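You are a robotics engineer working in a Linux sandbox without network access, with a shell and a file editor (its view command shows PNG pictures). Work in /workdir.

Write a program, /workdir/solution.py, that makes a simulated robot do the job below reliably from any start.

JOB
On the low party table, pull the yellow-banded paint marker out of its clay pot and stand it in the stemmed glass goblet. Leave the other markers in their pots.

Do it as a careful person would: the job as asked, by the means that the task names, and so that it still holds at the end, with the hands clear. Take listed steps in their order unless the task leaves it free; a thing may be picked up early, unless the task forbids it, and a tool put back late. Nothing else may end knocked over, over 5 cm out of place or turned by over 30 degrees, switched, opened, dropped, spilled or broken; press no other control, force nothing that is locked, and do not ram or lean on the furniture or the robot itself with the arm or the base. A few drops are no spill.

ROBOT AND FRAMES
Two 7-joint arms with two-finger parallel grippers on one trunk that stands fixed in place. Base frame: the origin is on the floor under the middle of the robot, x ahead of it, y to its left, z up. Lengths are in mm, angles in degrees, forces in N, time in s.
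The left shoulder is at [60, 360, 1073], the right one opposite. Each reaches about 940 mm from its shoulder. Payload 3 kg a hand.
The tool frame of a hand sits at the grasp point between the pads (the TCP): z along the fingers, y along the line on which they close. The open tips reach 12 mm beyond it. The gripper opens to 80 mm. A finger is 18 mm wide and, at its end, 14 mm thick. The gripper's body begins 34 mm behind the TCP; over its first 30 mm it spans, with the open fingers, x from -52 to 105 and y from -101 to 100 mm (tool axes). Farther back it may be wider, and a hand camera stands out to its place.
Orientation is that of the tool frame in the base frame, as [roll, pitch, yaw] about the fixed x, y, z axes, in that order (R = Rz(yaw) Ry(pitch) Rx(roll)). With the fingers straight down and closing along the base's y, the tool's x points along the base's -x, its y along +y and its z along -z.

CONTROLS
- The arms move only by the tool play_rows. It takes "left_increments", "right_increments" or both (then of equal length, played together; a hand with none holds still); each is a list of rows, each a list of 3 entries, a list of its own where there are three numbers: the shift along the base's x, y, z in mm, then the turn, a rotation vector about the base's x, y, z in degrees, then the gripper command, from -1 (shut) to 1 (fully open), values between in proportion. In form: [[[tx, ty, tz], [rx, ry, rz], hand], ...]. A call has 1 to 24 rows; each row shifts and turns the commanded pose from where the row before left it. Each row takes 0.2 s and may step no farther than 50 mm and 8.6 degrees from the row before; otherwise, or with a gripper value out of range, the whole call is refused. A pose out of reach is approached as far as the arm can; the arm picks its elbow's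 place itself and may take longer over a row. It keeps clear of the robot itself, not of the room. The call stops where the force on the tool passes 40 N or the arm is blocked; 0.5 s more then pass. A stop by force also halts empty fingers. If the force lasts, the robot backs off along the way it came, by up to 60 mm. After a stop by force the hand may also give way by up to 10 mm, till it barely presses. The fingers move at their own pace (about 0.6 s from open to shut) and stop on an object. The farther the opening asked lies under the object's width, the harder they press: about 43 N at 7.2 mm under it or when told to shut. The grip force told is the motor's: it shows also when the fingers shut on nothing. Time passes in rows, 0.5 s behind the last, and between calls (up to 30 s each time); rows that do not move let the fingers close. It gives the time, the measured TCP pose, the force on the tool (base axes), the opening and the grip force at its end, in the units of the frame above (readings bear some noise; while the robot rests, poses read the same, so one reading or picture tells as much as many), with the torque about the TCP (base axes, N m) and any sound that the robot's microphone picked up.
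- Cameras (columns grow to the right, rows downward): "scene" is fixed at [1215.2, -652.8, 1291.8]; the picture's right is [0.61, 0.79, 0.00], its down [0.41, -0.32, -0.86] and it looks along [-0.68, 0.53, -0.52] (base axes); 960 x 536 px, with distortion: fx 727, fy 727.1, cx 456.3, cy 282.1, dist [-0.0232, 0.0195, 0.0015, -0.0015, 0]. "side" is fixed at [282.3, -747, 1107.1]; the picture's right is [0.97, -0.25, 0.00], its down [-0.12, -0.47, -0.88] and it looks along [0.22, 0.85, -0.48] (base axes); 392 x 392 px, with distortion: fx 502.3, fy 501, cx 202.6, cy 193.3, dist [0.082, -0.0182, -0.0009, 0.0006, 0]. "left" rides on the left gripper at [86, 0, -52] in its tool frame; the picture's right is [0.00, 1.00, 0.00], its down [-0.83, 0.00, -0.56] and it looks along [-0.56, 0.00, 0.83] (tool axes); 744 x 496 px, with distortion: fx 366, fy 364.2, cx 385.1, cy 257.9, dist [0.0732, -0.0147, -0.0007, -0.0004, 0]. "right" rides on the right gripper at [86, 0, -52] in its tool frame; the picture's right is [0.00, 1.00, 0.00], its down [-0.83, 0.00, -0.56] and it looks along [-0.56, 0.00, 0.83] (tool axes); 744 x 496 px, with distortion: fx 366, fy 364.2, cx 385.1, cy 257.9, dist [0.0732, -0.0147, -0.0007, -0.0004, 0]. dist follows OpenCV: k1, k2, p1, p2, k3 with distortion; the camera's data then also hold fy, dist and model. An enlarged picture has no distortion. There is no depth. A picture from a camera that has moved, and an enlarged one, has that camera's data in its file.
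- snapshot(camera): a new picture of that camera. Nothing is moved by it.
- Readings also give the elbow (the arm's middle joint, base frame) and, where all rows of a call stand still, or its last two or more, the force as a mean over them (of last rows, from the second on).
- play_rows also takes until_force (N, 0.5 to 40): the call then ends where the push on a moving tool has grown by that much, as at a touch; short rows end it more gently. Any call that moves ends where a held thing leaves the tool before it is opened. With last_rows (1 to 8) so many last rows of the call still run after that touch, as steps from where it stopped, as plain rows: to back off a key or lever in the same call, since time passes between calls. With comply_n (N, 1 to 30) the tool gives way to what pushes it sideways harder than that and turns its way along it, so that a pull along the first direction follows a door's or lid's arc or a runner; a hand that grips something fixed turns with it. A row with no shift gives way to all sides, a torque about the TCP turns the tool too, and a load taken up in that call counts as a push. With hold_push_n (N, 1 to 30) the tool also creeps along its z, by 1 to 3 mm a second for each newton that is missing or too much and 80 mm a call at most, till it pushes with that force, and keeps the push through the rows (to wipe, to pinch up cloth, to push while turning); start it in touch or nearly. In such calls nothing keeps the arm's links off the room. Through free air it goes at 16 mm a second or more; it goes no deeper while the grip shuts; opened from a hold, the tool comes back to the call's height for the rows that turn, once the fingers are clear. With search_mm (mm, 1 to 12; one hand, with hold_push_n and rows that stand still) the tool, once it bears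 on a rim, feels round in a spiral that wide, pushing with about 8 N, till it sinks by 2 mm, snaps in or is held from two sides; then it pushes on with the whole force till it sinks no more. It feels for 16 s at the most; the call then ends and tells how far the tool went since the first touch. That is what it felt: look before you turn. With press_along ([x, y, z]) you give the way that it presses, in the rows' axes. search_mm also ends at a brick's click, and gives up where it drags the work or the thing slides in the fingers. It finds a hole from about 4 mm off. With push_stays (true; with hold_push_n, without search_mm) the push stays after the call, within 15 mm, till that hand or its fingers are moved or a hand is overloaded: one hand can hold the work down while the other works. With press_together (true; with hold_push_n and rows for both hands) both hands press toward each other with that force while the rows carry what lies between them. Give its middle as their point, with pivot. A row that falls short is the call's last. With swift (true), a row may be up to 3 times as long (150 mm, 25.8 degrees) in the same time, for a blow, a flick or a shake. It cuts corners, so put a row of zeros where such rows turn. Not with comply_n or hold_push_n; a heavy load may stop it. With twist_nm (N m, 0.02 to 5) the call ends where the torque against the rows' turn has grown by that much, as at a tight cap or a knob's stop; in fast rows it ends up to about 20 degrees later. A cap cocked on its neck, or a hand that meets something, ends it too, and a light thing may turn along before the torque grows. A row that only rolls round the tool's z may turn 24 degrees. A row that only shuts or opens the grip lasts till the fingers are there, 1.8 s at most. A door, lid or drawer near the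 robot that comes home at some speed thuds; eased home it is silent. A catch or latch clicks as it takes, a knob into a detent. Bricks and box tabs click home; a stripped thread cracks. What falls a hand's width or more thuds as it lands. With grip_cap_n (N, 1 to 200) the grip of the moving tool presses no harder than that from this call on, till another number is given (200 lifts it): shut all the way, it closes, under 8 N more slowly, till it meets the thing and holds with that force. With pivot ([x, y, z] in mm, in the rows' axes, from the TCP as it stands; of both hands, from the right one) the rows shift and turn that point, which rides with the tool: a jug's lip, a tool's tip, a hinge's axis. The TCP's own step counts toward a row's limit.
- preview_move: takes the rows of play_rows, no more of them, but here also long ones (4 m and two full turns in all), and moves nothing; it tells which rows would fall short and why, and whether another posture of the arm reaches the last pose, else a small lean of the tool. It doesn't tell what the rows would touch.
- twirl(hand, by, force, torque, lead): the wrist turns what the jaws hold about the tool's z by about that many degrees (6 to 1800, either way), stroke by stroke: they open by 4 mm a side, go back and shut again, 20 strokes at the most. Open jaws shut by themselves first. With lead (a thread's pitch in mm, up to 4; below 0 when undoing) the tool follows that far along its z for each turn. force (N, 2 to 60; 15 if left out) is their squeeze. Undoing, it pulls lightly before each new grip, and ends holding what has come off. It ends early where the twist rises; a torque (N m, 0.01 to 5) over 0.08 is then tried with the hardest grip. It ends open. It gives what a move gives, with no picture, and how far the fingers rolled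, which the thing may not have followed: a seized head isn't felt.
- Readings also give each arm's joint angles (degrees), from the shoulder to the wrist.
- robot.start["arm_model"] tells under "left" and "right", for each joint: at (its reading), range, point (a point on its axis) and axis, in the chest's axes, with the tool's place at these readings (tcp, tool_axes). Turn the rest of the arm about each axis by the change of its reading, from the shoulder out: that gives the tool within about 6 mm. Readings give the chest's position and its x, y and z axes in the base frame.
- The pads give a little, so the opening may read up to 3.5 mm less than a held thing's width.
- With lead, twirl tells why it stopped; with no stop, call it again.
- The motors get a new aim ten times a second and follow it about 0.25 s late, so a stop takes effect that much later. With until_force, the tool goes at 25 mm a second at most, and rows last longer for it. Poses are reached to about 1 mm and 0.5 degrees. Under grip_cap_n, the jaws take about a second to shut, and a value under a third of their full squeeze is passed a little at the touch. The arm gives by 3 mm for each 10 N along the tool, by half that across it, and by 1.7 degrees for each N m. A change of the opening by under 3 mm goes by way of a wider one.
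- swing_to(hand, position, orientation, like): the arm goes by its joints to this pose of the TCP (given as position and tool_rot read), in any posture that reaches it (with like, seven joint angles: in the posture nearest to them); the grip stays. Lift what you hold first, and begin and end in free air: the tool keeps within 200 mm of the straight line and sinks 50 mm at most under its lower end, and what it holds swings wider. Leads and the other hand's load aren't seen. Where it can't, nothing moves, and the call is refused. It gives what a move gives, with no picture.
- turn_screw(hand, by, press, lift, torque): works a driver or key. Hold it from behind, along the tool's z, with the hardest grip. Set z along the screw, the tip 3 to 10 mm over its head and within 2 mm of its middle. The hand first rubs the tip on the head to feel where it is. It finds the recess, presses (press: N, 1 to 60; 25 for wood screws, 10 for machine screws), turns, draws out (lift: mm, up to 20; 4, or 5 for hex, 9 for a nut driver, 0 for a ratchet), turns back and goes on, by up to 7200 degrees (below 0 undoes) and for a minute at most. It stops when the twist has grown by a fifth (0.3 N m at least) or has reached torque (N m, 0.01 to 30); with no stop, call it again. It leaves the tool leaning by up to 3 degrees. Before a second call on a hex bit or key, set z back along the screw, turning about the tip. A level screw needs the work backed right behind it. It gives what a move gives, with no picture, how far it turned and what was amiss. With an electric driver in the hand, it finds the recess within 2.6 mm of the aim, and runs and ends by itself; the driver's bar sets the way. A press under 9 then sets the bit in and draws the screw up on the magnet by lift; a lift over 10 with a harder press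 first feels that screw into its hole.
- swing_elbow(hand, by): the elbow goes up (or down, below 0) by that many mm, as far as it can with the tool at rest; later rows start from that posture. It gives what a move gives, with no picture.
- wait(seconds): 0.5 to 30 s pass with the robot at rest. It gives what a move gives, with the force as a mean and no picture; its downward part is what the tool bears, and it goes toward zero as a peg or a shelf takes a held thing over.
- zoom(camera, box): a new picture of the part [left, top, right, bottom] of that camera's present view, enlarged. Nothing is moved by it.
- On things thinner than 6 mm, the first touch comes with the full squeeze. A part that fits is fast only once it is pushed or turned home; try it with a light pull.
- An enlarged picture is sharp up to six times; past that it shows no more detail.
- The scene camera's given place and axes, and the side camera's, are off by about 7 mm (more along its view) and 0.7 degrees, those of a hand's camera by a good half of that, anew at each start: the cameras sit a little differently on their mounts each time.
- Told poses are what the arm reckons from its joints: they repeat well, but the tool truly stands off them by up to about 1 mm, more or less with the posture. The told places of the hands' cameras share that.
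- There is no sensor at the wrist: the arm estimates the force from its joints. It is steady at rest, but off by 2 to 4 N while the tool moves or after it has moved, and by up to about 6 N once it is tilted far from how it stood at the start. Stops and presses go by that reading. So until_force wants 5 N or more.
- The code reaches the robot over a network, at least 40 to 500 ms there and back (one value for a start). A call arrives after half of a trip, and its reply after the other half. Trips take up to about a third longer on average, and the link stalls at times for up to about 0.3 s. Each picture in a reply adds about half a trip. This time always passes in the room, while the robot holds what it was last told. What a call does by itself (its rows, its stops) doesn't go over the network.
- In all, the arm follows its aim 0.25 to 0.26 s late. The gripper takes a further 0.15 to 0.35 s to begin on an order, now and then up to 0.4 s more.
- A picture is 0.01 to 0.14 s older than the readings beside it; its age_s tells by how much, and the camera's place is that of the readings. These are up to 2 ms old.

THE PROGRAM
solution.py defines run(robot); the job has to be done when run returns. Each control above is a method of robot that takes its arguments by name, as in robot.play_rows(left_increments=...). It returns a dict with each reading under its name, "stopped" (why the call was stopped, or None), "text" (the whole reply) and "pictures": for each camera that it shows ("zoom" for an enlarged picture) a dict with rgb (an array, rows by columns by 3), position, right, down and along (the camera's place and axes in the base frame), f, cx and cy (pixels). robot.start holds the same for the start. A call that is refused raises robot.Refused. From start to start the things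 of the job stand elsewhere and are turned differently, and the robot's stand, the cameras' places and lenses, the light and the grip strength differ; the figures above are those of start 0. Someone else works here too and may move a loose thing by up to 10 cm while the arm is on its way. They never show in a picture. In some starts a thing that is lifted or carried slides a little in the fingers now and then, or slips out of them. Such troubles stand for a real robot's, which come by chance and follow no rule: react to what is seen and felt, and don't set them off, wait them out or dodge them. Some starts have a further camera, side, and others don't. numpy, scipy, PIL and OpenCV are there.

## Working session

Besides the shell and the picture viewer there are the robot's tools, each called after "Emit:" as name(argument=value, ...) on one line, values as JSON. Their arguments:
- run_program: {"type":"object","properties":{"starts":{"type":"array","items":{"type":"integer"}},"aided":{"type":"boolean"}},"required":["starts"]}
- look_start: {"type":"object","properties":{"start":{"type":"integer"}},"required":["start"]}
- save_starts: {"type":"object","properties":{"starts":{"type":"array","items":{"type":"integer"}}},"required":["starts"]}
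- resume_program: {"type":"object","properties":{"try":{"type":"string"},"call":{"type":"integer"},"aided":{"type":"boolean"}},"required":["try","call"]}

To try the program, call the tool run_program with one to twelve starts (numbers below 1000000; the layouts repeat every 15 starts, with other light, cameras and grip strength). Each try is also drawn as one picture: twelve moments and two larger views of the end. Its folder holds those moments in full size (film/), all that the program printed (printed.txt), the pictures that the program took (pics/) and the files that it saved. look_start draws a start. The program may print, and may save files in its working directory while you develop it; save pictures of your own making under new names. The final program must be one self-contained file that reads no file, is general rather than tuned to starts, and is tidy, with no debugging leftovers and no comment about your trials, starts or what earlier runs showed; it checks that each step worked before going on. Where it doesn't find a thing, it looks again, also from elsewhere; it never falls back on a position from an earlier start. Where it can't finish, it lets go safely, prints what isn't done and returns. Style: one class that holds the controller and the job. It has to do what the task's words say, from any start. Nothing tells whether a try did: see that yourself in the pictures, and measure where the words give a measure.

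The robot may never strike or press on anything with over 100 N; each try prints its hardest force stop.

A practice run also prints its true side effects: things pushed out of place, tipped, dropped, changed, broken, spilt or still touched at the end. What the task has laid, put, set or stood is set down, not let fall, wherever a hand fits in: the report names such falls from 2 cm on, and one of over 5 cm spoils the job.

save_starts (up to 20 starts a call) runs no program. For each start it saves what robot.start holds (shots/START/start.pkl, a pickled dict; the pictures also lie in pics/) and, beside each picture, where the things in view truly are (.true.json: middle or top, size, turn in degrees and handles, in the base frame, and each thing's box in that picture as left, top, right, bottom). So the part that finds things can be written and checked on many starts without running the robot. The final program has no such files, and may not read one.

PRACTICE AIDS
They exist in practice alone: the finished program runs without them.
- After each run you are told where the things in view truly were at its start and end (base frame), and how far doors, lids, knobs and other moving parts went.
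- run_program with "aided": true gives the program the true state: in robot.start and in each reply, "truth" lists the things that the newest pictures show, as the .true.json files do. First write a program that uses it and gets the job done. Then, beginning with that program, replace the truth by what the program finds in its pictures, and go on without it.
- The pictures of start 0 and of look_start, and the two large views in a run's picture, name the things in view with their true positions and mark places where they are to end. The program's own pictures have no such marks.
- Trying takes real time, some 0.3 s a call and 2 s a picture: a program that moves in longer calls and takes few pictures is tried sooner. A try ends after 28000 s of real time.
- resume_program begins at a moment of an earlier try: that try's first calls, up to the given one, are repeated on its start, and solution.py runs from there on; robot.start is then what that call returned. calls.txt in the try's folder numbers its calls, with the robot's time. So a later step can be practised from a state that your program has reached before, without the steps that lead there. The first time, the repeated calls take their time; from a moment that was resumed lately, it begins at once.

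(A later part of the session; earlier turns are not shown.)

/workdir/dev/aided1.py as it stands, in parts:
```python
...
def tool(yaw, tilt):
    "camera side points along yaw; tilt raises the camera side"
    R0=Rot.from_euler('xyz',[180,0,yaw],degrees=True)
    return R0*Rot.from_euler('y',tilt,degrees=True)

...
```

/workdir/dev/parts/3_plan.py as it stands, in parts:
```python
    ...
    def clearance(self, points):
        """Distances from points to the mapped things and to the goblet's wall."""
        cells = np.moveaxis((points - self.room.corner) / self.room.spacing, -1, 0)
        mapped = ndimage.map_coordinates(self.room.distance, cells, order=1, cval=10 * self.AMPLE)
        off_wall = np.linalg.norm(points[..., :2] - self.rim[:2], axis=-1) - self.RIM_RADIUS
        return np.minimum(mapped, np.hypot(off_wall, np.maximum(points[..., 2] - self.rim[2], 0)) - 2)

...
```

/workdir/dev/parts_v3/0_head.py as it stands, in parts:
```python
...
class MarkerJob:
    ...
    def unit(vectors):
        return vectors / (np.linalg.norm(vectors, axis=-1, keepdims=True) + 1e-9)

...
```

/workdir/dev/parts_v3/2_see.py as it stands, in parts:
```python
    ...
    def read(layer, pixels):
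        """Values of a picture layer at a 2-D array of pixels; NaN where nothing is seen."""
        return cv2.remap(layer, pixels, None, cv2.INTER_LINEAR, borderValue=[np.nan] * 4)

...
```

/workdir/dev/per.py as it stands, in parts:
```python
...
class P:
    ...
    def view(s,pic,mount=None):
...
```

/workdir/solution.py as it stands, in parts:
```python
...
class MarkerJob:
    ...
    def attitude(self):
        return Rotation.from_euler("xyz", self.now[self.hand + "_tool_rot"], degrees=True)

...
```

```bash
sed -n 300,580p /workdir/solution.py
```

```text
            shown = [self.marker_match(view, poses, reach).sum(axis=0) for view in views]
            return np.average(shown, axis=0, weights=weights) - 0.02 * (self.table() + 4 - lowest).clip(0)

        pose = np.r_[top, top + 60 * axis]
        pose, _ = self.climb(lambda poses: match(poses, 2.5), pose, [spread] * 6, rounds=10)
        pose, _ = self.climb(lambda poses: match(poses, 0.6), pose, [1.2] * 6)
        return self.marker_at(pose, views)

    def marker_at(self, pose, views):
        """The marker at a pose. Its fit to a picture is high only if outline and colour both match."""
        fits = [2 * np.sqrt(self.marker_match(view, pose[None], 2.0).clip(0).prod()) for view in views]
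        return SimpleNamespace(top=pose[:3], axis=self.unit(pose[3:] - pose[:3]), fits=fits)

    def fit_held(self, view):
        """Find the marker in the fingers, where it may have swivelled and slid since it was gripped."""
        def poses(changes):
            turn, slide, aside = changes.T
            turns = view.tool * Rotation.from_euler("y", turn[:, None], degrees=True)
            tops = view.tcp + turns.apply(self.gripped.top + np.outer(slide, self.gripped.axis) + np.outer(aside, [0, 1, 0]))
            return np.c_[tops, tops + turns.apply(self.gripped.axis)]

        def match(changes, reach):
            return self.marker_match(view, poses(changes), reach).sum(axis=0) - 0.002 * np.abs(changes[:, 0])

        grid = np.mgrid[-60:61:2, -24:25:2, 0:1].reshape(3, -1).T
        change = grid[np.argmax(match(grid, 1.5))]
        change, _ = self.climb(lambda changes: match(changes, 0.6), change, [1.5, 1.5, 0.5])
        return self.marker_at(poses(change[None])[0], [view])

    def yellow_rays(self, view):
        """Directions in which the camera sees yellow spots."""
        _, _, stats, centres = cv2.connectedComponentsWithStats((view.yellow > 0.55).astype(np.uint8))
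        centres = centres[1:][stats[1:, cv2.CC_STAT_AREA] >= 5]
        if not len(centres):
            return np.zeros((0, 3))
        lens = np.c_[np.r_[np.diag(view.focal), [[0, 0]]], np.r_[view.centre, 1]]
        flat = cv2.undistortPoints(centres[:, None], lens, view.dist)[:, 0]
        return self.unit(np.c_[flat, np.ones(len(flat))] @ view.axes)

    def yellow_spots(self, views):
        """Places at which yellow spots of two pictures meet, the yellowest first."""
        spots = []
        for (one, rays), (other, other_rays) in combinations([(v, self.yellow_rays(v)) for v in views], 2):
            base = other.origin - one.origin
            normal = np.cross(rays[:, None], other_rays[None])
            sine = np.linalg.norm(normal, axis=-1) + 1e-9
            distance = np.sum(np.cross(base, other_rays)[None] * normal, axis=-1) / sine ** 2
            meet = (np.abs(normal @ base) / sine < 4) & (sine > 0.1) & (distance > 60)
            spots.extend((one.origin + distance[..., None] * rays[:, None])[meet])
        spots = np.array([spot for spot in spots if spot[2] > self.table() - 15])
        if not len(spots):
            return []
        votes = sum(np.nan_to_num(self.read(view.yellow, self.project(view, spots[None]))[0]) for view in views)
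        kept = []
        for spot in spots[np.argsort(-votes)]:
            if all(np.linalg.norm(spot - other) > 10 for other in kept):
                kept.append(spot)
        return kept[:14]

    def find_marker(self, views):
        """Search for the marker in any attitude, taking each yellow spot as its band or its dot."""
        index = np.arange(1200)
        height = 1 - (2 * index + 1) / len(index)
        axes = np.c_[np.sqrt(1 - height ** 2)[:, None] * np.c_[np.cos(2.4 * index), np.sin(2.4 * index)], height]
        guesses = []
        for spot in self.yellow_spots(views):
            tops = np.r_[spot - np.mean(self.BAND) * axes, spot + 0 * axes]
            poses = np.c_[tops, tops + np.r_[axes, axes]]
            match = sum(self.marker_match(view, poses, 4.0).sum(axis=0) for view in views)
            guesses.append((match.max(), poses[np.argmax(match)]))
        guesses.sort(key=lambda guess: -guess[0])
        found = [self.fit_marker(views, pose[:3], pose[3:] - pose[:3], 4) for _, pose in guesses[:3]]
        found = [marker for marker in found if np.sort(marker.fits)[-2] > 0.36]
        return max(found, key=lambda marker: sum(marker.fits), default=None)

    # ---------------------------------------------------------------- the goblet

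    def rim_match(self, view, centres, reach):
        """How well a picture shows the goblet's rim round each centre, and how much is in view.

        The glass looks dark just under the rim: inside the ring on the far side, outside it
        on the near side.
        """
        angles = np.linspace(0, 2 * np.pi, 60, endpoint=False)
        radial = np.c_[np.cos(angles), np.sin(angles), 0 * angles]
        sight = centres[:, None] + self.RIM_RADIUS * radial - view.origin
        far = np.where(np.sum(sight * radial, axis=-1, keepdims=True) > 0, 1, -1)
        points = centres[:, None] + (self.RIM_RADIUS + 0.8 * far) * radial
        step = self.step_across(view, view.red, points, far * radial, reach)
        return np.nan_to_num(np.tanh(-3 * step)).mean(axis=1), np.isfinite(step).mean(axis=1)

    def fit_rim(self, views, centre, spread):
        def match(centres, reach):
            return sum(self.rim_match(view, centres, reach)[0] for view in views)

        centre, _ = self.climb(lambda centres: match(centres, 2.5), centre, spread, rounds=8)
        centre, _ = self.climb(lambda centres: match(centres, 0.8), centre, np.minimum(spread, 1.5), rounds=10)
        shown, in_view = np.sum([self.rim_match(view, centre[None], 2.0) for view in views], axis=0)[:, 0]
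        return centre, shown / max(in_view, 0.4 * len(views))

    def find_rim(self, views):
        """Sweep level planes for a ring of edges as wide as the goblet's rim."""
        cell = 2.5
        x, y = np.mgrid[-19:20, -19:20] * cell
        ring = np.exp(-0.5 * ((np.hypot(x, y) - self.RIM_RADIUS) / 2) ** 2 - 2j * np.arctan2(y, x))
        guesses = []
        for height in np.arange(470, 720, 7.0):
            plane = self.level_plane(height, cell)
            votes = 0
            for view in views:
                dx, dy = np.nan_to_num(np.gradient(self.read(view.red, self.project(view, plane))))
                away = plane - view.origin
                size = np.hypot(dx, dy) + 1e-6
                votes = votes + (dx + 1j * dy) ** 2 / (size * (size + 0.08)) * (dx * away[..., 0] + dy * away[..., 1] > 0)
            match = cv2.filter2D(votes.real, -1, ring.real) - cv2.filter2D(votes.imag, -1, ring.imag)
            guesses.append((match.max(), plane.reshape(-1, 3)[np.argmax(match)]))
        guesses.sort(key=lambda guess: -guess[0])
        fits = [self.fit_rim(views, centre, [3, 3, 5]) for _, centre in guesses[:6]]
        centre, fit = max(fits, key=lambda pair: pair[1])
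        return centre if fit > 0.5 else None

    def level_plane(self, height, cell):
        """A grid of points at one height, round the place that is being surveyed."""
        x, y = np.mgrid[-300:300:cell, -360:360:cell]
        return np.stack([x + self.focus[0], y + self.focus[1], height + 0 * x], axis=-1).astype(np.float32)

    def table(self):
        return self.rim[2] - self.GOBLET_HEIGHT

    @staticmethod
    def box_points(box, spacing):
        """Points on the faces of a box."""
        ticks = [np.linspace(low, high, int((high - low) / spacing) + 2) for low, high in box]
        points = np.stack(np.meshgrid(*ticks), axis=-1).reshape(-1, 3)
        return points[np.any((points == np.array(box)[:, 0]) | (points == np.array(box)[:, 1]), axis=1)]

    # ---------------------------------------------------------------- room for the hand

    def agreement(self, views, plane):
        """How well the pictures agree on the edges in a plane; they do where a surface lies in it."""
        total = energy = count = 0
        for view in views:
            colour = self.read(view.colour, self.project(view, plane))
            edges = np.dstack([cv2.Sobel(colour, -1, 1, 0), cv2.Sobel(colour, -1, 0, 1)])
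            size = np.sqrt(np.einsum("ijk,ijk->ij", edges, edges))
            edges = np.nan_to_num(edges / (size[..., None] + 0.64))
            total, energy = total + edges, energy + np.nan_to_num(size / (size + 0.64)) ** 2
            count = count + np.isfinite(size).astype(np.float32)
        shared = (np.einsum("ijk,ijk->ij", total, total) - energy) / np.maximum(count * (count - 1), 1)
        own = energy / np.maximum(count, 1)
        return cv2.GaussianBlur(shared * (count >= 4), (0, 0), 2) / (cv2.GaussianBlur(own, (0, 0), 2) + 0.05)

    def map_room(self, views):
        """Map the distance to what stands on the table, leaving out the marker and the goblet."""
        planes = [self.level_plane(self.table() + height, self.CELL / 2) for height in np.arange(1, 70) * self.LAYER]
        agreement = np.stack([self.agreement(views, plane)[::2, ::2] for plane in planes], axis=-1)
        points = np.stack([plane[::2, ::2] for plane in planes], axis=2)
        surface = (agreement > 0.45) & (agreement == ndimage.maximum_filter1d(agreement, 15))
        surface &= np.linalg.norm(points[..., :2] - self.rim[:2], axis=-1) > self.RIM_RADIUS + 12
        if self.held is None:
            along = np.clip((points - self.marker.top) @ self.marker.axis, -5, self.LENGTH + 5)
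            surface &= np.linalg.norm(points - self.marker.top - along[..., None] * self.marker.axis, axis=-1) > 16
        solid = np.logical_or.accumulate(surface[..., ::-1], axis=-1)[..., ::-1]
        solid = ndimage.binary_opening(solid, np.ones((2, 2, 1)))
        spacing = np.array([self.CELL, self.CELL, self.LAYER])
        self.room = SimpleNamespace(corner=points[0, 0, 0], spacing=spacing,
                                    distance=ndimage.distance_transform_edt(~solid, spacing))

    def clearance(self, points):
        """Distances from points to the mapped things and to the goblet's wall."""
        cells = np.moveaxis((points - self.room.corner) / self.room.spacing, -1, 0)
        mapped = ndimage.map_coordinates(self.room.distance, cells, order=1, cval=10 * self.AMPLE)
        off_wall = np.linalg.norm(points[..., :2] - self.rim[:2], axis=-1) - self.RIM_RADIUS
        return np.minimum(mapped, np.hypot(off_wall, np.maximum(points[..., 2] - self.rim[2], 0)) - 2)

    @staticmethod
    def placed(points, positions, attitudes):
        """Tool points in the base frame, for each of a series of poses."""
        return points @ attitudes.as_matrix().transpose(0, 2, 1) + positions[:, None]

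    def finger_points(self, gap):
        points = np.concatenate([self.box_points(box, 6) for box in self.FINGER_BOXES]) + [0, gap / 2, 0]
        return np.r_[points, points * [1, -1, 1]]

    def hand_room(self, positions, attitudes):
        """The least room round the gripper's body and its camera, for each pose."""
        camera = self.CAMERA_PLACE + self.box_points(self.CAMERA_BOX, 10) @ self.CAMERA_AXES
        body = np.concatenate([camera] + [self.box_points(box, 14) for box in self.HAND_BOXES])
        body = self.placed(body, positions, attitudes)
        return np.minimum(self.clearance(body), body[..., 2] - self.table()).min(axis=1)

    def arm_room(self, angles):
        """The least room round the wrist and the forearm, for each row of joint angles."""
        points, axes, (tcp, tool) = self.links(angles)
        balls = [points[5] - back * axes[4] + aside * axes[5] for back, aside in self.FOREARM_BALLS]
        return self.clearance(np.array([*balls, tcp - tool.apply([0, 0, self.WRIST_BACK])])).min(axis=0) - self.ARM_RADIUS

    def links(self, angles):
        """Points on the joints' axes, those axes and the tool's pose, for each row of joint angles."""
        arm = self.robot.start["arm_model"][self.hand]
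        turn = Rotation.from_matrix([np.transpose(self.now["chest axes"])] * len(angles))
        shift, points, axes = self.now["chest position"], [], []
        for angle, point, axis in zip((angles - arm["at"]).T, arm["point"], arm["axis"]):
            points.append(shift + turn.apply(point))
            axes.append(turn.apply(axis))
            turn = turn * Rotation.from_rotvec(np.outer(angle, axis), degrees=True)
            shift = points[-1] - turn.apply(point)
        tool = shift + turn.apply(arm["tcp"]), turn * Rotation.from_matrix(np.transpose(arm["tool_axes"]))
        return np.array(points), np.array(axes), tool

    def follow(self, angles, positions, attitudes):
        """Joint angles after straight moves to these poses, and the degrees left to a joint's end.

        Like the robot, this moves the joints as little as it can. Out of reach, none are left.
        """
        low, high = np.transpose(self.robot.start["arm_model"][self.hand]["range"])
        for steps_left in (*range(10, 0, -1), 1, 1, 1):
            points, axes, (tcp, tool) = self.links(angles)
            error = np.c_[(positions - tcp) / 300, (attitudes * tool.inv()).as_rotvec()]
            effect = np.dstack([np.cross(axes, tcp - points) / 300, axes]).transpose(1, 2, 0)
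            change = (np.linalg.pinv(effect, 0.005) @ error[..., None])[..., 0] / steps_left
            angles = np.clip(angles + np.degrees(change), low, high)
        spare = np.minimum(angles - low, high - angles).min(axis=1) + 1
        return angles, np.where(np.linalg.norm(error, axis=1) < 0.02, spare, 0)

    def rehearse(self, angles, path, gap, cost):
        """Try many ways at once, each pose of the path being a row of alternatives.

        Gives the numbers of the ways that leave room, the safest first, and their last joint angles.
        """
        angles, least = np.tile(angles, (len(cost), 1)), np.inf
        for positions, attitudes in path:
            angles, spare = self.follow(angles, positions, attitudes)
            fingers = self.clearance(self.placed(self.finger_points(gap), positions, attitudes)).min(axis=1)
            least = np.minimum(least, [self.hand_room(positions, attitudes), self.arm_room(angles), fingers, spare])
        risk = cost + [100, 100, 30, 10] @ (1 / np.maximum(least, 0.1))
        return [number for number in np.argsort(risk) if np.all(least[:, number] > [3, 3, 1, 0])], angles

    # ---------------------------------------------------------------- planning

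    def ends(self, marker):
        return np.array([marker.top, marker.top + self.LENGTH * marker.axis])

    def grasp_poses(self, closing, bend):
        """Poses that take the marker by its cap, closing square to it and near the given directions.

        The marker leaves the fingers at the angle bend, toward the camera's side.
        """
        axis = np.tile(self.marker.axis, (len(bend), 1))
        side = self.unit(np.cross(closing, axis))
        attitudes = Rotation.from_matrix(np.stack([side, np.cross(axis, side), axis], axis=-1))
        attitudes = attitudes * Rotation.from_euler("y", -bend[:, None], degrees=True)
        return self.marker.top + self.GRIP_DEPTH * axis, attitudes

    def plan_grasp(self):
        """Choose a grasp that leaves room and from which the marker can be stood in the goblet.

        Sides from which a grasp at this place has gone wrong are the last choice.
        """
        roll, bend = np.mgrid[0:360:10, -20:41:5].reshape(2, -1)
        level = self.unit(np.cross(self.UP, self.marker.axis))
        closing = Rotation.from_rotvec(roll[:, None] * self.marker.axis, degrees=True).apply(level)
        positions, attitudes = self.grasp_poses(closing, bend)
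        upward = attitudes.inv().apply(self.UP)
        tilt = np.degrees(np.arccos(np.clip(-upward[:, 2], -1, 1)))
        cost = 0.008 * (bend - 20) ** 2 + 0.005 * tilt ** 2
        for place, side in self.tried:
            if np.linalg.norm(place - self.marker.top) < 20:
                cost += 12 * np.maximum(attitudes.apply([1, 0, 0]) @ side, 0) ** 4
        fit = (tilt < 40) & (np.abs(upward[:, 1]) < 0.4) & (self.hand_room(positions, attitudes) > 3)
        if not fit.any():
            return None
        positions, attitudes, closing, bend = (a[fit] for a in (positions, attitudes, closing, bend))
        way_in = [positions - attitudes.apply([0, 0, distance]) for distance in (self.FAR, 80, 40, 15, 0)]
        way_out = [positions + height * self.UP for height in (20, 50, 100, self.LIFT)]
        above = way_in[0] * [1, 1, 0] + self.HIGH * self.UP
        path = [(places, attitudes) for places in (above, *way_in, *way_out)]
        start, _ = self.follow(self.joints()[None], *self.unwound())
        numbers, angles = self.rehearse(start, path, self.GRASP_GAP, cost[fit])
        for number in numbers[:25]:
            way = [self.unwound()] + [(places[number], attitudes[number]) for places, _ in path]
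```

```bash
sed -n 580,820p /workdir/solution.py
```

```text
            way = [self.unwound()] + [(places[number], attitudes[number]) for places, _ in path]
            held = self.in_tool(self.marker, positions[number], attitudes[number])
            if self.reachable(way) and self.plan_standing(held, angles[number], way):
                return SimpleNamespace(approach=way[:3], closing=closing[[number]], bend=bend[[number]])
        return None

    @staticmethod
    def in_tool(marker, position, attitude):
        return SimpleNamespace(top=attitude.inv().apply(marker.top - position), axis=attitude.inv().apply(marker.axis))

    def plan_standing(self, held, angles, way):
        """Choose the attitudes in which to look into the goblet and to stand the marker in it.

        The arm first goes the given way, which ends with the given joint angles.
        """
        yaw, lean = np.reshape(np.meshgrid(np.arange(0, 360, 15), self.LEAN * np.array([1, -1, 2, -2])), (2, -1))
        looking = self.downward(yaw, -12)
        attitudes = self.downward(yaw, lean - np.degrees(np.arctan2(held.axis[0], held.axis[2])))
        at_rim = self.rim - attitudes.apply(self.ends(held)[1])
        path = [(at_rim + self.HOVER * self.UP, looking)]
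        path += [(at_rim + height * self.UP, attitudes) for height in np.linspace(self.HOVER, -self.BOWL_DEPTH, 4)]
        present = self.links(angles[None])[2][1]
        cost = 0.5 * np.abs(lean) + (attitudes * present.inv()).magnitude()
        for number in self.rehearse(angles, path, self.RELEASE_GAP, cost)[0][:6]:
            poses = [(places[number], turns[number]) for places, turns in path]
            if self.reachable(way + poses + [(poses[-1][0] - 8 * self.UP, attitudes[number])]):
                return looking[number], attitudes[number]
        return None

    def carrying_height(self, position, attitude):
        """The lowest height at which the hand and the marker get to a pose with ample room."""
        part = np.linspace(0, 1, 25)[:, None]
        attitudes = Rotation.from_rotvec(part * (attitude * self.attitude().inv()).as_rotvec()) * self.attitude()
        positions = self.position() + part * (position - self.position())
        points = np.r_[np.linspace(*self.ends(self.held), 20), self.finger_points(self.gap())]
        for height in np.arange(position[2], self.HIGH, 10):
            positions[:, 2] = height
            room = self.clearance(self.placed(points, positions, attitudes)).min()
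            if min(room, self.hand_room(positions, attitudes).min()) > self.AMPLE:
                return height
        return self.HIGH

    # ---------------------------------------------------------------- the steps

    def survey(self):
        """Look at the table from a ring of places, and from other rings while something is missing."""
        self.rise()
        if self.held is None:
            self.set_gap(self.FULL_GAP)
        middle = self.focus
        for shift in ((0, 0), (0, -170), (0, 170), (110, 0), (-110, 0)):
            self.focus = np.clip(middle + shift, *self.FOCUS_RANGE)
            views = []
            for angle in np.radians(np.arange(255, 615, 60)):
                place = np.r_[self.focus + [80 * np.cos(angle), 130 * np.sin(angle)], self.HIGH]
                self.travel(place, self.downward(180, 24 - 8 * np.cos(angle)))
                views.append(self.look())
            rim = self.find_rim(views)
            self.rim = self.rim if rim is None else rim
            if self.held is None and self.rim is not None:
                self.marker = self.find_marker(views)
            if rim is not None and (self.held is not None or self.marker is not None):
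                return views
        self.focus = middle
        raise RuntimeError("the goblet was not found" if self.rim is None else "the marker or the goblet was not found")

    def aim_at_marker(self, grasp, views):
        """See that the marker is still there, and set the grasp right by the newest picture.

        A partly hidden marker is only accepted once another side has been tried.
        """
        marker = self.fit_marker(views, self.marker.top, self.marker.axis, 3)
        enough = 0.45 if len(self.tried) < 2 else 0.3
        if marker.fits[-1] < enough or np.linalg.norm(marker.top - self.marker.top) > 18:
            raise RuntimeError("from close by, the marker is not seen in its place")
        self.marker = marker
        positions, attitudes = self.grasp_poses(grasp.closing, grasp.bend)
        return positions[0], attitudes[0]

    def pick(self, grasp, views):
        """Close in on the marker, looking twice more on the way; grip it and pull it straight up."""
        self.tried.append((self.marker.top, grasp.approach[-1][1].apply([1, 0, 0])))
        self.set_gap(self.GRASP_GAP)
        for pose in grasp.approach:
            self.move(*pose)
        far = self.look()
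        position, attitude = self.aim_at_marker(grasp, views + [far])
        self.move(position - attitude.apply([0, 0, self.NEAR]), attitude, 25)
        position, attitude = self.source = self.aim_at_marker(grasp, [far, self.look()])
        self.head_for(position, attitude, 5, until_force=7)
        if np.linalg.norm(self.position() - position) > 5:
            raise RuntimeError("the hand met something on its way to the marker")
        self.set_gap(0)
        if not self.gripping():
            self.set_gap(self.GRASP_GAP)
            raise RuntimeError("the fingers did not shut on the marker")
        seen = self.in_tool(self.marker, self.position(), self.attitude())
        between_pads = np.array([1, 0, 1])
        self.held = self.gripped = SimpleNamespace(top=seen.top * between_pads, axis=self.unit(seen.axis * between_pads))
        self.move(self.position() + self.LIFT * self.UP, self.attitude(), 15)
        self.check_hold()
        self.tried.clear()

    def shows_hold(self, view):
        """Whether a picture shows the marker in the fingers; if it does, note how it sits there."""
        marker = self.fit_held(view)
        if marker.fits[0] > 0.4:
            self.held = self.in_tool(marker, view.tcp, view.tool)
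        return marker.fits[0] > 0.4

    def check_hold(self):
        """Make sure that the marker is still in the fingers; give the picture."""
        if not self.gripping():
            raise RuntimeError("the marker has slipped out of the fingers")
        view = self.look()
        if not self.shows_hold(view):
            raise RuntimeError("the marker is not seen in the fingers")
        return view

    def over_goblet(self, attitude, height):
        """Where the tool is when the marker's foot is at a height over the middle of the rim."""
        return self.rim + height * self.UP - attitude.apply(self.ends(self.held)[1])

    def carry(self, looking, attitude):
        """Bring the marker over the goblet, with the camera looking into it."""
        aim = self.over_goblet(attitude, self.HOVER)
        aim[2] = self.carrying_height(aim, looking)
        if aim[2] > self.position()[2]:
            self.move(np.r_[self.position()[:2], aim[2]], self.attitude(), 20)
        self.move(aim, looking, 25)

    def check_goblet(self, view):
        """Find the rim afresh in a picture from close by, which tells its direction but not its height."""
        rim, fit = self.fit_rim([view], self.rim + 3 * self.UP, [4, 4, 3])
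        sight = rim - view.origin
        rim = view.origin + sight * (self.rim[2] - view.origin[2]) / sight[2]
        if fit < 0.47 or np.linalg.norm(rim - self.rim) > 12:
            raise RuntimeError("the goblet is not where it was seen")
        self.rim = rim

    def feel_down(self, position, attitude, step):
        """Go down gently; tell whether the marker was borne before the tool got to this pose.

        The estimate of the force drifts, so a touch well short of the pose is tried again.
        """
        for _ in range(2):
            stopped = self.head_for(position, attitude, step, until_force=5)
            if not self.gripping():
                raise RuntimeError("the marker has slipped out of the fingers")
            if stopped and "force" not in stopped:
                raise RuntimeError(f"a move was stopped ({stopped})")
            if not stopped or self.position()[2] < position[2] + 2 * self.SLACK:
                return bool(stopped)
        raise RuntimeError("the marker met something on its way down")

    def let_go(self):
        self.set_gap(self.RELEASE_GAP)
        self.held = None
        self.move(self.position() + 60 * self.UP, self.attitude(), 12)

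    def stand(self, attitude):
        """Lower the marker to the bottom of the goblet and let it go there."""
        self.check_goblet(self.check_hold())
        self.move(self.position(), attitude, 25)
        self.move(self.over_goblet(attitude, self.HOVER), attitude, 15)
        self.feel_down(self.over_goblet(attitude, 2 * self.SLACK - self.BOWL_DEPTH), attitude, 5)
        if not self.feel_down(self.over_goblet(attitude, -self.SLACK - self.BOWL_DEPTH), attitude, 2):
            raise RuntimeError("the bottom of the goblet was not felt")
        self.let_go()

    def in_goblet(self, marker):
        low, high = sorted(self.ends(marker) - self.rim, key=lambda end: end[2])
        return np.linalg.norm(low[:2]) < 0.8 * self.RIM_RADIUS and abs(low[2] + self.BOWL_DEPTH) < 20 and high[2] > 0

    def put_back(self):
        """Set the held marker down where it was taken, and let it go."""
        position, attitude = self.source
        self.rise()
        self.travel(np.r_[position[:2], self.HIGH], attitude)
        self.move(position + self.LENGTH * self.UP, attitude, 25)
        try:
            self.feel_down(position - self.SLACK * self.UP, attitude, 4)
        finally:
            self.let_go()

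    # ---------------------------------------------------------------- the job

    def attempt(self):
        """Take the job from its present state to its end, and see that it is done."""
        views = self.survey()
        if self.held is None and self.in_goblet(self.marker):
            return True
        self.map_room(views)
        if self.held is None:
            self.focus = (self.marker.top[:2] + self.rim[:2]) / 2
            grasp = self.plan_grasp()
            if grasp is None:
                self.change_hands()
                raise RuntimeError("no grasp was found that leaves room and is in reach")
            self.pick(grasp, views)
        elif not any(self.shows_hold(view) for view in reversed(views)):
            self.put_back()
            raise RuntimeError("what the fingers held was not seen to be the yellow-banded marker")
        attitudes = self.plan_standing(self.held, self.joints(), [])
        if attitudes is None:
            self.put_back()
            self.change_hands()
            raise RuntimeError("the goblet is out of this hand's reach")
        self.carry(*attitudes)
        self.stand(attitudes[1])
        self.survey()
        if not self.in_goblet(self.marker):
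            raise RuntimeError("the marker does not stand in the goblet")
        return True

    def guarded(self, step):
        """Carry out a step and give its result; if it goes wrong, say so and give None."""
        try:
            return step()
        except (RuntimeError, self.robot.Refused) as setback:
            print(f"Setback: {setback}.")
            return None
        finally:
            if not self.gripping():
                self.held = None

    def run(self):
        self.guarded(self.change_hands)
        done = any(self.guarded(self.attempt) for _ in range(self.ATTEMPTS))
        if self.held is not None:
            self.guarded(self.put_back)
        self.guarded(self.rise)
        print("The yellow-banded marker stands in the goblet." if done else
              "Not done: the yellow-banded marker was not seen to stand in the goblet.")


def run(robot):
    MarkerJob(robot).run()
```

```bash
cd /workdir/dev; ls; tail -c 200 parts/0_head.py | cat -A | tail -5; head -3 parts/1_move.py | cat -A; tail -2 parts/1_move.py | cat -A; head -2 parts/2_see.py | cat -A
```

```text
a.png
aided1.py
b.png
base.py
build.sh
calls.py
collect.py
data.py
devrun.py
fk.py
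hook_drop.py
hook_drop2.py
hook_drop3.py
hook_lay.py
hook_left.py
lib.py
logwrap.py
map0.pkl
map1.pkl
map2.pkl
ortho.py
parts
parts_v1
parts_v2
parts_v3
per.py
rep.py
sc0.png
sc1.png
sc2.png
sc3.png
sh2.py
sheet.py
t10.py
t11.py
t12.py
t13.py
t14.py
t15.py
t16.py
t17.py
t18.py
t19.py
t2.py
t20.py
t21.py
t22.py
t23.py
t24.py
t3.py
t4.py
t5.py
t6.py
t7.py
t8.py
t9.py
t(-values)[:size // 7]]$
            cover = 0.3 * cover + 0.7 * (elite - mean).T @ (elite - mean) / len(elite)$
            best, mean = elite[0], elite.mean(axis=0)$
        return best, values.max()$
$
$
    # ---------------------------------------------------------------- moving$
$
        self.travel(self.PARK * [1, self.SIDE[self.hand], 1], self.downward(180, 0))$
        self.hand = "left" if self.hand == "right" else "right"$
    # ---------------------------------------------------------------- pictures$
$
```

```bash
cd /workdir/dev && rm -rf parts_v4 && cp -r parts parts_v4 && python3 - <<'E'
import re
def sub(f,a,b):
    s=open(f).read(); assert s.count(a)==1,(f,a,s.count(a)); open(f,'w').write(s.replace(a,b))
sub('parts/2_see.py','''            tops = view.tcp + turns.apply(self.gripped.top + np.outer(slide, self.gripped.axis) + np.outer(aside, [0, 1, 0]))
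''','''            shifts = np.outer(slide, self.gripped.axis) + np.outer(aside, [0, 1, 0])
            tops = view.tcp + turns.apply(self.gripped.top + shifts)
''')
sub('parts/2_see.py','''                votes = votes + (dx + 1j * dy) ** 2 / (size * (size + 0.08)) * (dx * away[..., 0] + dy * away[..., 1] > 0)
''','''                dark_below = dx * away[..., 0] + dy * away[..., 1] > 0
                votes = votes + (dx + 1j * dy) ** 2 / (size * (size + 0.08)) * dark_below
''')
sub('parts/3_plan.py','''        return self.clearance(np.array([*balls, tcp - tool.apply([0, 0, self.WRIST_BACK])])).min(axis=0) - self.ARM_RADIUS
''','''        balls.append(tcp - tool.apply([0, 0, self.WRIST_BACK]))
        return self.clearance(np.array(balls)).min(axis=0) - self.ARM_RADIUS
''')
sub('parts/3_plan.py','''        return SimpleNamespace(top=attitude.inv().apply(marker.top - position), axis=attitude.inv().apply(marker.axis))
''','''        back = attitude.inv()
        return SimpleNamespace(top=back.apply(marker.top - position), axis=back.apply(marker.axis))
''')
sub('parts/4_job.py','''        raise RuntimeError("the goblet was not found" if self.rim is None else "the marker or the goblet was not found")
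''','''        missing = "the goblet" if self.rim is None else "the marker or the goblet"
        raise RuntimeError(f"{missing} was not found")
''')
sub('parts/4_job.py','''        between_pads = np.array([1, 0, 1])
        self.held = self.gripped = SimpleNamespace(top=seen.top * between_pads, axis=self.unit(seen.axis * between_pads))
''','''        between_pads = np.array([1, 0, 1])
        self.gripped = SimpleNamespace(top=seen.top * between_pads, axis=self.unit(seen.axis * between_pads))
        self.held = self.gripped
''')
import glob
for f in sorted(glob.glob('parts/*.py')):
    s=open(f).read().strip('\n')+'\n'
    if f.endswith('9_run.py'): s='\n\n'+s
    elif not f.endswith('0_head.py'): s='\n'+s
    open(f,'w').write(s)
E
./build.sh final; awk 'length>118 {print FILENAME": "FNR": "length}' ../solution.py; grep -n -B3 -A2 -- '# -----' ../solution.py | head -80; tail -12 ../solution.py
python3 - <<'E'
import ast,re
s=open('/workdir/solution.py').read()
t=ast.parse(s)
c=[n for n in t.body if isinstance(n,ast.ClassDef)][0]
for n in c.body:
    if isinstance(n,ast.FunctionDef):
        if len(re.findall(r'\.'+n.name+r'\b',s))==0: print('unused method',n.name)
    if isinstance(n,ast.Assign):
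        for tg in ast.walk(n.targets[0]):
            if isinstance(tg,ast.Name) and not re.search(r'self\.'+tg.id+r'\b',s): print('unused const',tg.id)
print('\n\n\n\n' in s)
E
```

```text
  823  5034 44252 ../solution.py
90-            best, mean = elite[0], elite.mean(axis=0)
91-        return best, values.max()
92-
93:    # ---------------------------------------------------------------- moving
94-
95-    def position(self):
--
175-        self.travel(self.PARK * [1, self.SIDE[self.hand], 1], self.downward(180, 0))
176-        self.hand = "left" if self.hand == "right" else "right"
177-
178:    # ---------------------------------------------------------------- pictures
179-
180-    def look(self):
--
256-        inside = self.read(layer, self.project(view, points - offset))
257-        return inside - self.read(layer, self.project(view, points + offset))
258-
259:    # ---------------------------------------------------------------- the marker
260-
261-    def marker_match(self, view, poses, reach):
--
373-        found = [marker for marker in found if np.sort(marker.fits)[-2] > 0.36]
374-        return max(found, key=lambda marker: sum(marker.fits), default=None)
375-
376:    # ---------------------------------------------------------------- the goblet
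377-
378-    def rim_match(self, view, centres, reach):
--
435-        points = np.stack(np.meshgrid(*ticks), axis=-1).reshape(-1, 3)
436-        return points[np.any((points == np.array(box)[:, 0]) | (points == np.array(box)[:, 1]), axis=1)]
437-
438:    # ---------------------------------------------------------------- room for the hand
439-
440-    def agreement(self, views, plane):
--
538-        risk = cost + [100, 100, 30, 10] @ (1 / np.maximum(least, 0.1))
539-        return [number for number in np.argsort(risk) if np.all(least[:, number] > [3, 3, 1, 0])], angles
540-
541:    # ---------------------------------------------------------------- planning
542-
543-    def ends(self, marker):
--
623-                return height
624-        return self.HIGH
625-
626:    # ---------------------------------------------------------------- the steps
627-
628-    def survey(self):
--
768-        finally:
769-            self.let_go()
770-
771:    # ---------------------------------------------------------------- the job
772-
773-    def attempt(self):
    def run(self):
        self.guarded(self.change_hands)
        done = any(self.guarded(self.attempt) for _ in range(self.ATTEMPTS))
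        if self.held is not None:
            self.guarded(self.put_back)
        self.guarded(self.rise)
        print("The yellow-banded marker stands in the goblet." if done else
              "Not done: the yellow-banded marker was not seen to stand in the goblet.")


def run(robot):
    MarkerJob(robot).run()
unused method __init__
False
```

Emit:
run_program(starts=[240007,310516,402002,519003,600304,713105,840006,903008,177009,255010,333011,468012])

```text
start 240007: the program ran to its end; ended at 83 s after 68 calls; force stops 0; side effects: none; picture: runs/016_start240007/film.png
truly, at the start (base frame, mm): yellow-banded paint marker middle [511.0, -15.0, 474.0], turned 89.0 degrees; glass goblet middle [641.0, 117.0, 490.0], turned -96.0 degrees; flip lid middle [575.0, 353.0, 548.0], turned to -0.0 degrees (shut 0.0, open 150.0); flip lid middle [523.0, 307.0, 548.0], turned to -0.0 degrees (shut 0.0, open 150.0); flip lid middle [540.0, 339.0, 548.0], turned to -0.0 degrees (shut 0.0, open 150.0); flip lid middle [487.0, 311.0, 548.0], turned to -0.0 degrees (shut 0.0, open 150.0); flip lid middle [574.0, 391.0, 548.0], turned to -0.0 degrees (shut 0.0, open 150.0); flip lid middle [507.0, 368.0, 548.0], turned to -0.0 degrees (shut 0.0, open 150.0); flip lid middle [533.0, 394.0, 548.0], turned to -0.0 degrees (shut 0.0, open 150.0); flip lid middle [601.0, 419.0, 548.0], turned to -0.0 degrees (shut 0.0, open 150.0); flip lid middle [479.0, 347.0, 548.0], turned to -0.0 degrees (shut 0.0, open 150.0); flip lid middle [450.0, 305.0, 548.0], turned to -0.0 degrees (shut 0.0, open 150.0); flip lid middle [560.0, 430.0, 548.0], turned to -0.0 degrees (shut 0.0, open 150.0); flip lid middle [436.0, 335.0, 548.0], turned to -0.0 degrees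 (shut 0.0, open 150.0); paint bottle middle [575.0, 353.0, 497.0], turned 47.0 degrees; paint bottle middle [523.0, 307.0, 497.0], turned 47.0 degrees
truly, at the end (base frame, mm): yellow-banded paint marker middle [641.0, 114.0, 532.0], turned 46.0 degrees; glass goblet middle [641.0, 117.0, 490.0], turned -96.0 degrees; glass bud vase middle [436.0, 51.0, 526.0], turned 90.0 degrees; purple-banded paint marker middle [555.0, -29.0, 474.0], turned 91.0 degrees; pink-banded paint marker middle [480.0, -57.0, 474.0], turned 90.0 degrees; black-banded paint marker middle [490.0, -65.0, 472.0], turned 94.0 degrees; red-banded paint marker middle [492.0, -81.0, 474.0], turned 91.0 degrees; teal-banded paint marker middle [511.0, -93.0, 474.0], turned 91.0 degrees; orange-banded paint marker middle [554.0, -77.0, 475.0], turned 89.0 degrees; blue-banded paint marker middle [537.0, -91.0, 474.0], turned 88.0 degrees; flameless candle middle [528.0, 160.0, 473.0], turned -120.0 degrees; medium clay pot middle [521.0, -54.0, 453.0], turned 126.0 degrees; flip lid middle [450.0, 305.0, 548.0], turned to -0.0 degrees (shut 0.0, open 150.0); flip lid middle [523.0, 307.0, 548.0], turned to -0.0 degrees (shut 0.0, open 150.0); flip lid middle [487.0, 311.0, 548.0], turned to -0.0 degrees (shut 0.0, open 150.0)
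truly, parts that move: flip lid turns from 0 (shut) to 150 (open) degrees: -0 at the start, -0 to -0 on the way, -0 at the end; flip lid turns from 0 (shut) to 150 (open) degrees: -0 at the start, -0 to -0 on the way, -0 at the end; flip lid turns from 0 (shut) to 150 (open) degrees: -0 at the start, -0 to -0 on the way, -0 at the end; flip lid turns from 0 (shut) to 150 (open) degrees: -0 at the start, -0 to -0 on the way, -0 at the end; flip lid turns from 0 (shut) to 150 (open) degrees: -0 at the start, -0 to -0 on the way, -0 at the end; flip lid turns from 0 (shut) to 150 (open) degrees: -0 at the start, -0 to -0 on the way, -0 at the end; flip lid turns from 0 (shut) to 150 (open) degrees: -0 at the start, -0 to -0 on the way, -0 at the end; flip lid turns from 0 (shut) to 150 (open) degrees: -0 at the start, -0 to -0 on the way, -0 at the end
The yellow-banded marker stands in the goblet.

start 310516: the program ran to its end; ended at 87 s after 68 calls; force stops 0; side effects: none; picture: runs/016_start310516/film.png
truly, at the start (base frame, mm): yellow-banded paint marker middle [461.0, -65.0, 474.0], turned 89.0 degrees; glass goblet middle [574.0, 104.0, 490.0], turned -96.0 degrees; flip lid middle [551.0, 369.0, 548.0], turned to -0.0 degrees (shut 0.0, open 150.0); flip lid middle [525.0, 303.0, 548.0], turned to -0.0 degrees (shut 0.0, open 150.0); flip lid middle [524.0, 341.0, 548.0], turned to -0.0 degrees (shut 0.0, open 150.0); flip lid middle [540.0, 407.0, 548.0], turned to -0.0 degrees (shut 0.0, open 150.0); flip lid middle [490.0, 289.0, 548.0], turned to -0.0 degrees (shut 0.0, open 150.0); flip lid middle [510.0, 380.0, 548.0], turned to -0.0 degrees (shut 0.0, open 150.0); flip lid middle [483.0, 344.0, 548.0], turned to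 -0.0 degrees (shut 0.0, open 150.0); flip lid middle [473.0, 257.0, 548.0], turned to -0.0 degrees (shut 0.0, open 150.0); flip lid middle [457.0, 318.0, 548.0], turned to -0.0 degrees (shut 0.0, open 150.0); flip lid middle [501.0, 416.0, 548.0], turned to -0.0 degrees (shut 0.0, open 150.0); flip lid middle [474.0, 392.0, 548.0], turned to -0.0 degrees (shut 0.0, open 150.0); flip lid middle [523.0, 453.0, 548.0], turned to -0.0 degrees (shut 0.0, open 150.0); flip lid middle [442.0, 363.0, 548.0], turned to -0.0 degrees (shut 0.0, open 150.0); flip lid middle [437.0, 261.0, 548.0], turned to -0.0 degrees (shut 0.0, open 150.0)
truly, at the end (base frame, mm): yellow-banded paint marker middle [578.0, 99.0, 532.0], turned 77.0 degrees; glass goblet middle [574.0, 104.0, 490.0], turned -96.0 degrees; carnation posy middle [408.0, 643.0, 603.0], turned 90.0 degrees; glass bud vase middle [386.0, 1.0, 526.0], turned 90.0 degrees; purple-banded paint marker middle [505.0, -79.0, 474.0], turned 91.0 degrees; pink-banded paint marker middle [430.0, -107.0, 474.0], turned 90.0 degrees; black-banded paint marker middle [440.0, -115.0, 472.0], turned 94.0 degrees; flip lid middle [400.0, 255.0, 548.0], turned to -0.0 degrees (shut 0.0, open 150.0); red-banded paint marker middle [442.0, -131.0, 474.0], turned 91.0 degrees; flameless candle middle [478.0, 110.0, 473.0], turned -120.0 degrees; flip lid middle [473.0, 257.0, 548.0], turned to -0.0 degrees (shut 0.0, open 150.0); flip lid middle [437.0, 261.0, 548.0], turned to -0.0 degrees (shut 0.0, open 150.0); orange-banded paint marker middle [504.0, -127.0, 475.0], turned 89.0 degrees; teal-banded paint marker middle [461.0, -143.0, 474.0], turned 91.0 degrees; blue-banded paint marker middle [487.0, -141.0, 474.0], turned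 88.0 degrees; medium clay pot middle [471.0, -104.0, 453.0], turned 126.0 degrees
truly, parts that move: flip lid turns from 0 (shut) to 150 (open) degrees: -0 at the start, -0 to -0 on the way, -0 at the end; flip lid turns from 0 (shut) to 150 (open) degrees: -0 at the start, -0 to -0 on the way, -0 at the end; flip lid turns from 0 (shut) to 150 (open) degrees: -0 at the start, -0 to -0 on the way, -0 at the end; flip lid turns from 0 (shut) to 150 (open) degrees: -0 at the start, -0 to -0 on the way, -0 at the end; flip lid turns from 0 (shut) to 150 (open) degrees: -0 at the start, -0 to -0 on the way, -0 at the end; flip lid turns from 0 (shut) to 150 (open) degrees: -0 at the start, -0 to -0 on the way, -0 at the end; flip lid turns from 0 (shut) to 150 (open) degrees: -0 at the start, -0 to -0 on the way, -0 at the end; flip lid turns from 0 (shut) to 150 (open) degrees: -0 at the start, -0 to -0 on the way, -0 at the end
The yellow-banded marker stands in the goblet.

start 402002: the program ran to its end; ended at 100 s after 68 calls; force stops 0; side effects: none; picture: runs/016_start402002/film.png
truly, at the start (base frame, mm): yellow-banded paint marker middle [511.0, -115.0, 474.0], turned 89.0 degrees; glass goblet middle [621.0, 52.0, 490.0], turned 5.0 degrees; flip lid middle [575.0, 253.0, 548.0], turned to -0.0 degrees (shut 0.0, open 150.0); flip lid middle [540.0, 239.0, 548.0], turned to -0.0 degrees (shut 0.0, open 150.0); flip lid middle [523.0, 207.0, 548.0], turned to -0.0 degrees (shut 0.0, open 150.0); flip lid middle [574.0, 291.0, 548.0], turned to -0.0 degrees (shut 0.0, open 150.0); flip lid middle [601.0, 319.0, 548.0], turned to -0.0 degrees (shut 0.0, open 150.0); flip lid middle [487.0, 211.0, 548.0], turned to -0.0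 degrees (shut 0.0, open 150.0); flip lid middle [533.0, 294.0, 548.0], turned to -0.0 degrees (shut 0.0, open 150.0); flip lid middle [507.0, 268.0, 548.0], turned to -0.0 degrees (shut 0.0, open 150.0); flip lid middle [479.0, 247.0, 548.0], turned to -0.0 degrees (shut 0.0, open 150.0); flip lid middle [560.0, 330.0, 548.0], turned to -0.0 degrees (shut 0.0, open 150.0); flip lid middle [450.0, 205.0, 548.0], turned to -0.0 degrees (shut 0.0, open 150.0); flip lid middle [590.0, 357.0, 548.0], turned to -0.0 degrees (shut 0.0, open 150.0); flip lid middle [492.0, 313.0, 548.0], turned to -0.0 degrees (shut 0.0, open 150.0); paint bottle middle [575.0, 253.0, 497.0], turned 47.0 degrees
truly, at the end (base frame, mm): yellow-banded paint marker middle [621.0, 49.0, 532.0], turned 60.0 degrees; glass goblet middle [621.0, 52.0, 490.0], turned 5.0 degrees; carnation posy middle [458.0, 593.0, 603.0], turned 90.0 degrees; glass bud vase middle [436.0, -49.0, 526.0], turned 90.0 degrees; purple-banded paint marker middle [555.0, -129.0, 474.0], turned 91.0 degrees; pink-banded paint marker middle [480.0, -157.0, 474.0], turned 90.0 degrees; black-banded paint marker middle [490.0, -165.0, 472.0], turned 94.0 degrees; red-banded paint marker middle [492.0, -181.0, 474.0], turned 91.0 degrees; flameless candle middle [528.0, 60.0, 473.0], turned -120.0 degrees; flip lid middle [450.0, 205.0, 548.0], turned to -0.0 degrees (shut 0.0, open 150.0); flip lid middle [523.0, 207.0, 548.0], turned to -0.0 degrees (shut 0.0, open 150.0); flip lid middle [487.0, 211.0, 548.0], turned to -0.0 degrees (shut 0.0, open 150.0); orange-banded paint marker middle [554.0, -177.0, 475.0], turned 89.0 degrees; teal-banded paint marker middle [511.0, -193.0, 474.0], turned 91.0 degrees; blue-banded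 paint marker middle [537.0, -191.0, 474.0], turned 88.0 degrees; medium clay pot middle [521.0, -154.0, 453.0], turned 126.0 degrees
truly, parts that move: flip lid turns from 0 (shut) to 150 (open) degrees: -0 at the start, -0 to -0 on the way, -0 at the end; flip lid turns from 0 (shut) to 150 (open) degrees: -0 at the start, -0 to -0 on the way, -0 at the end; flip lid turns from 0 (shut) to 150 (open) degrees: -0 at the start, -0 to -0 on the way, -0 at the end; flip lid turns from 0 (shut) to 150 (open) degrees: -0 at the start, -0 to -0 on the way, -0 at the end; flip lid turns from 0 (shut) to 150 (open) degrees: -0 at the start, -0 to -0 on the way, -0 at the end; flip lid turns from 0 (shut) to 150 (open) degrees: -0 at the start, -0 to -0 on the way, -0 at the end; flip lid turns from 0 (shut) to 150 (open) degrees: -0 at the start, -0 to -0 on the way, -0 at the end; flip lid turns from 0 (shut) to 150 (open) degrees: -0 at the start, -0 to -0 on the way, -0 at the end
The yellow-banded marker stands in the goblet.

start 519003: the program ran to its end; ended at 123 s after 97 calls; force stops 0; side effects: none; picture: runs/016_start519003/film.png
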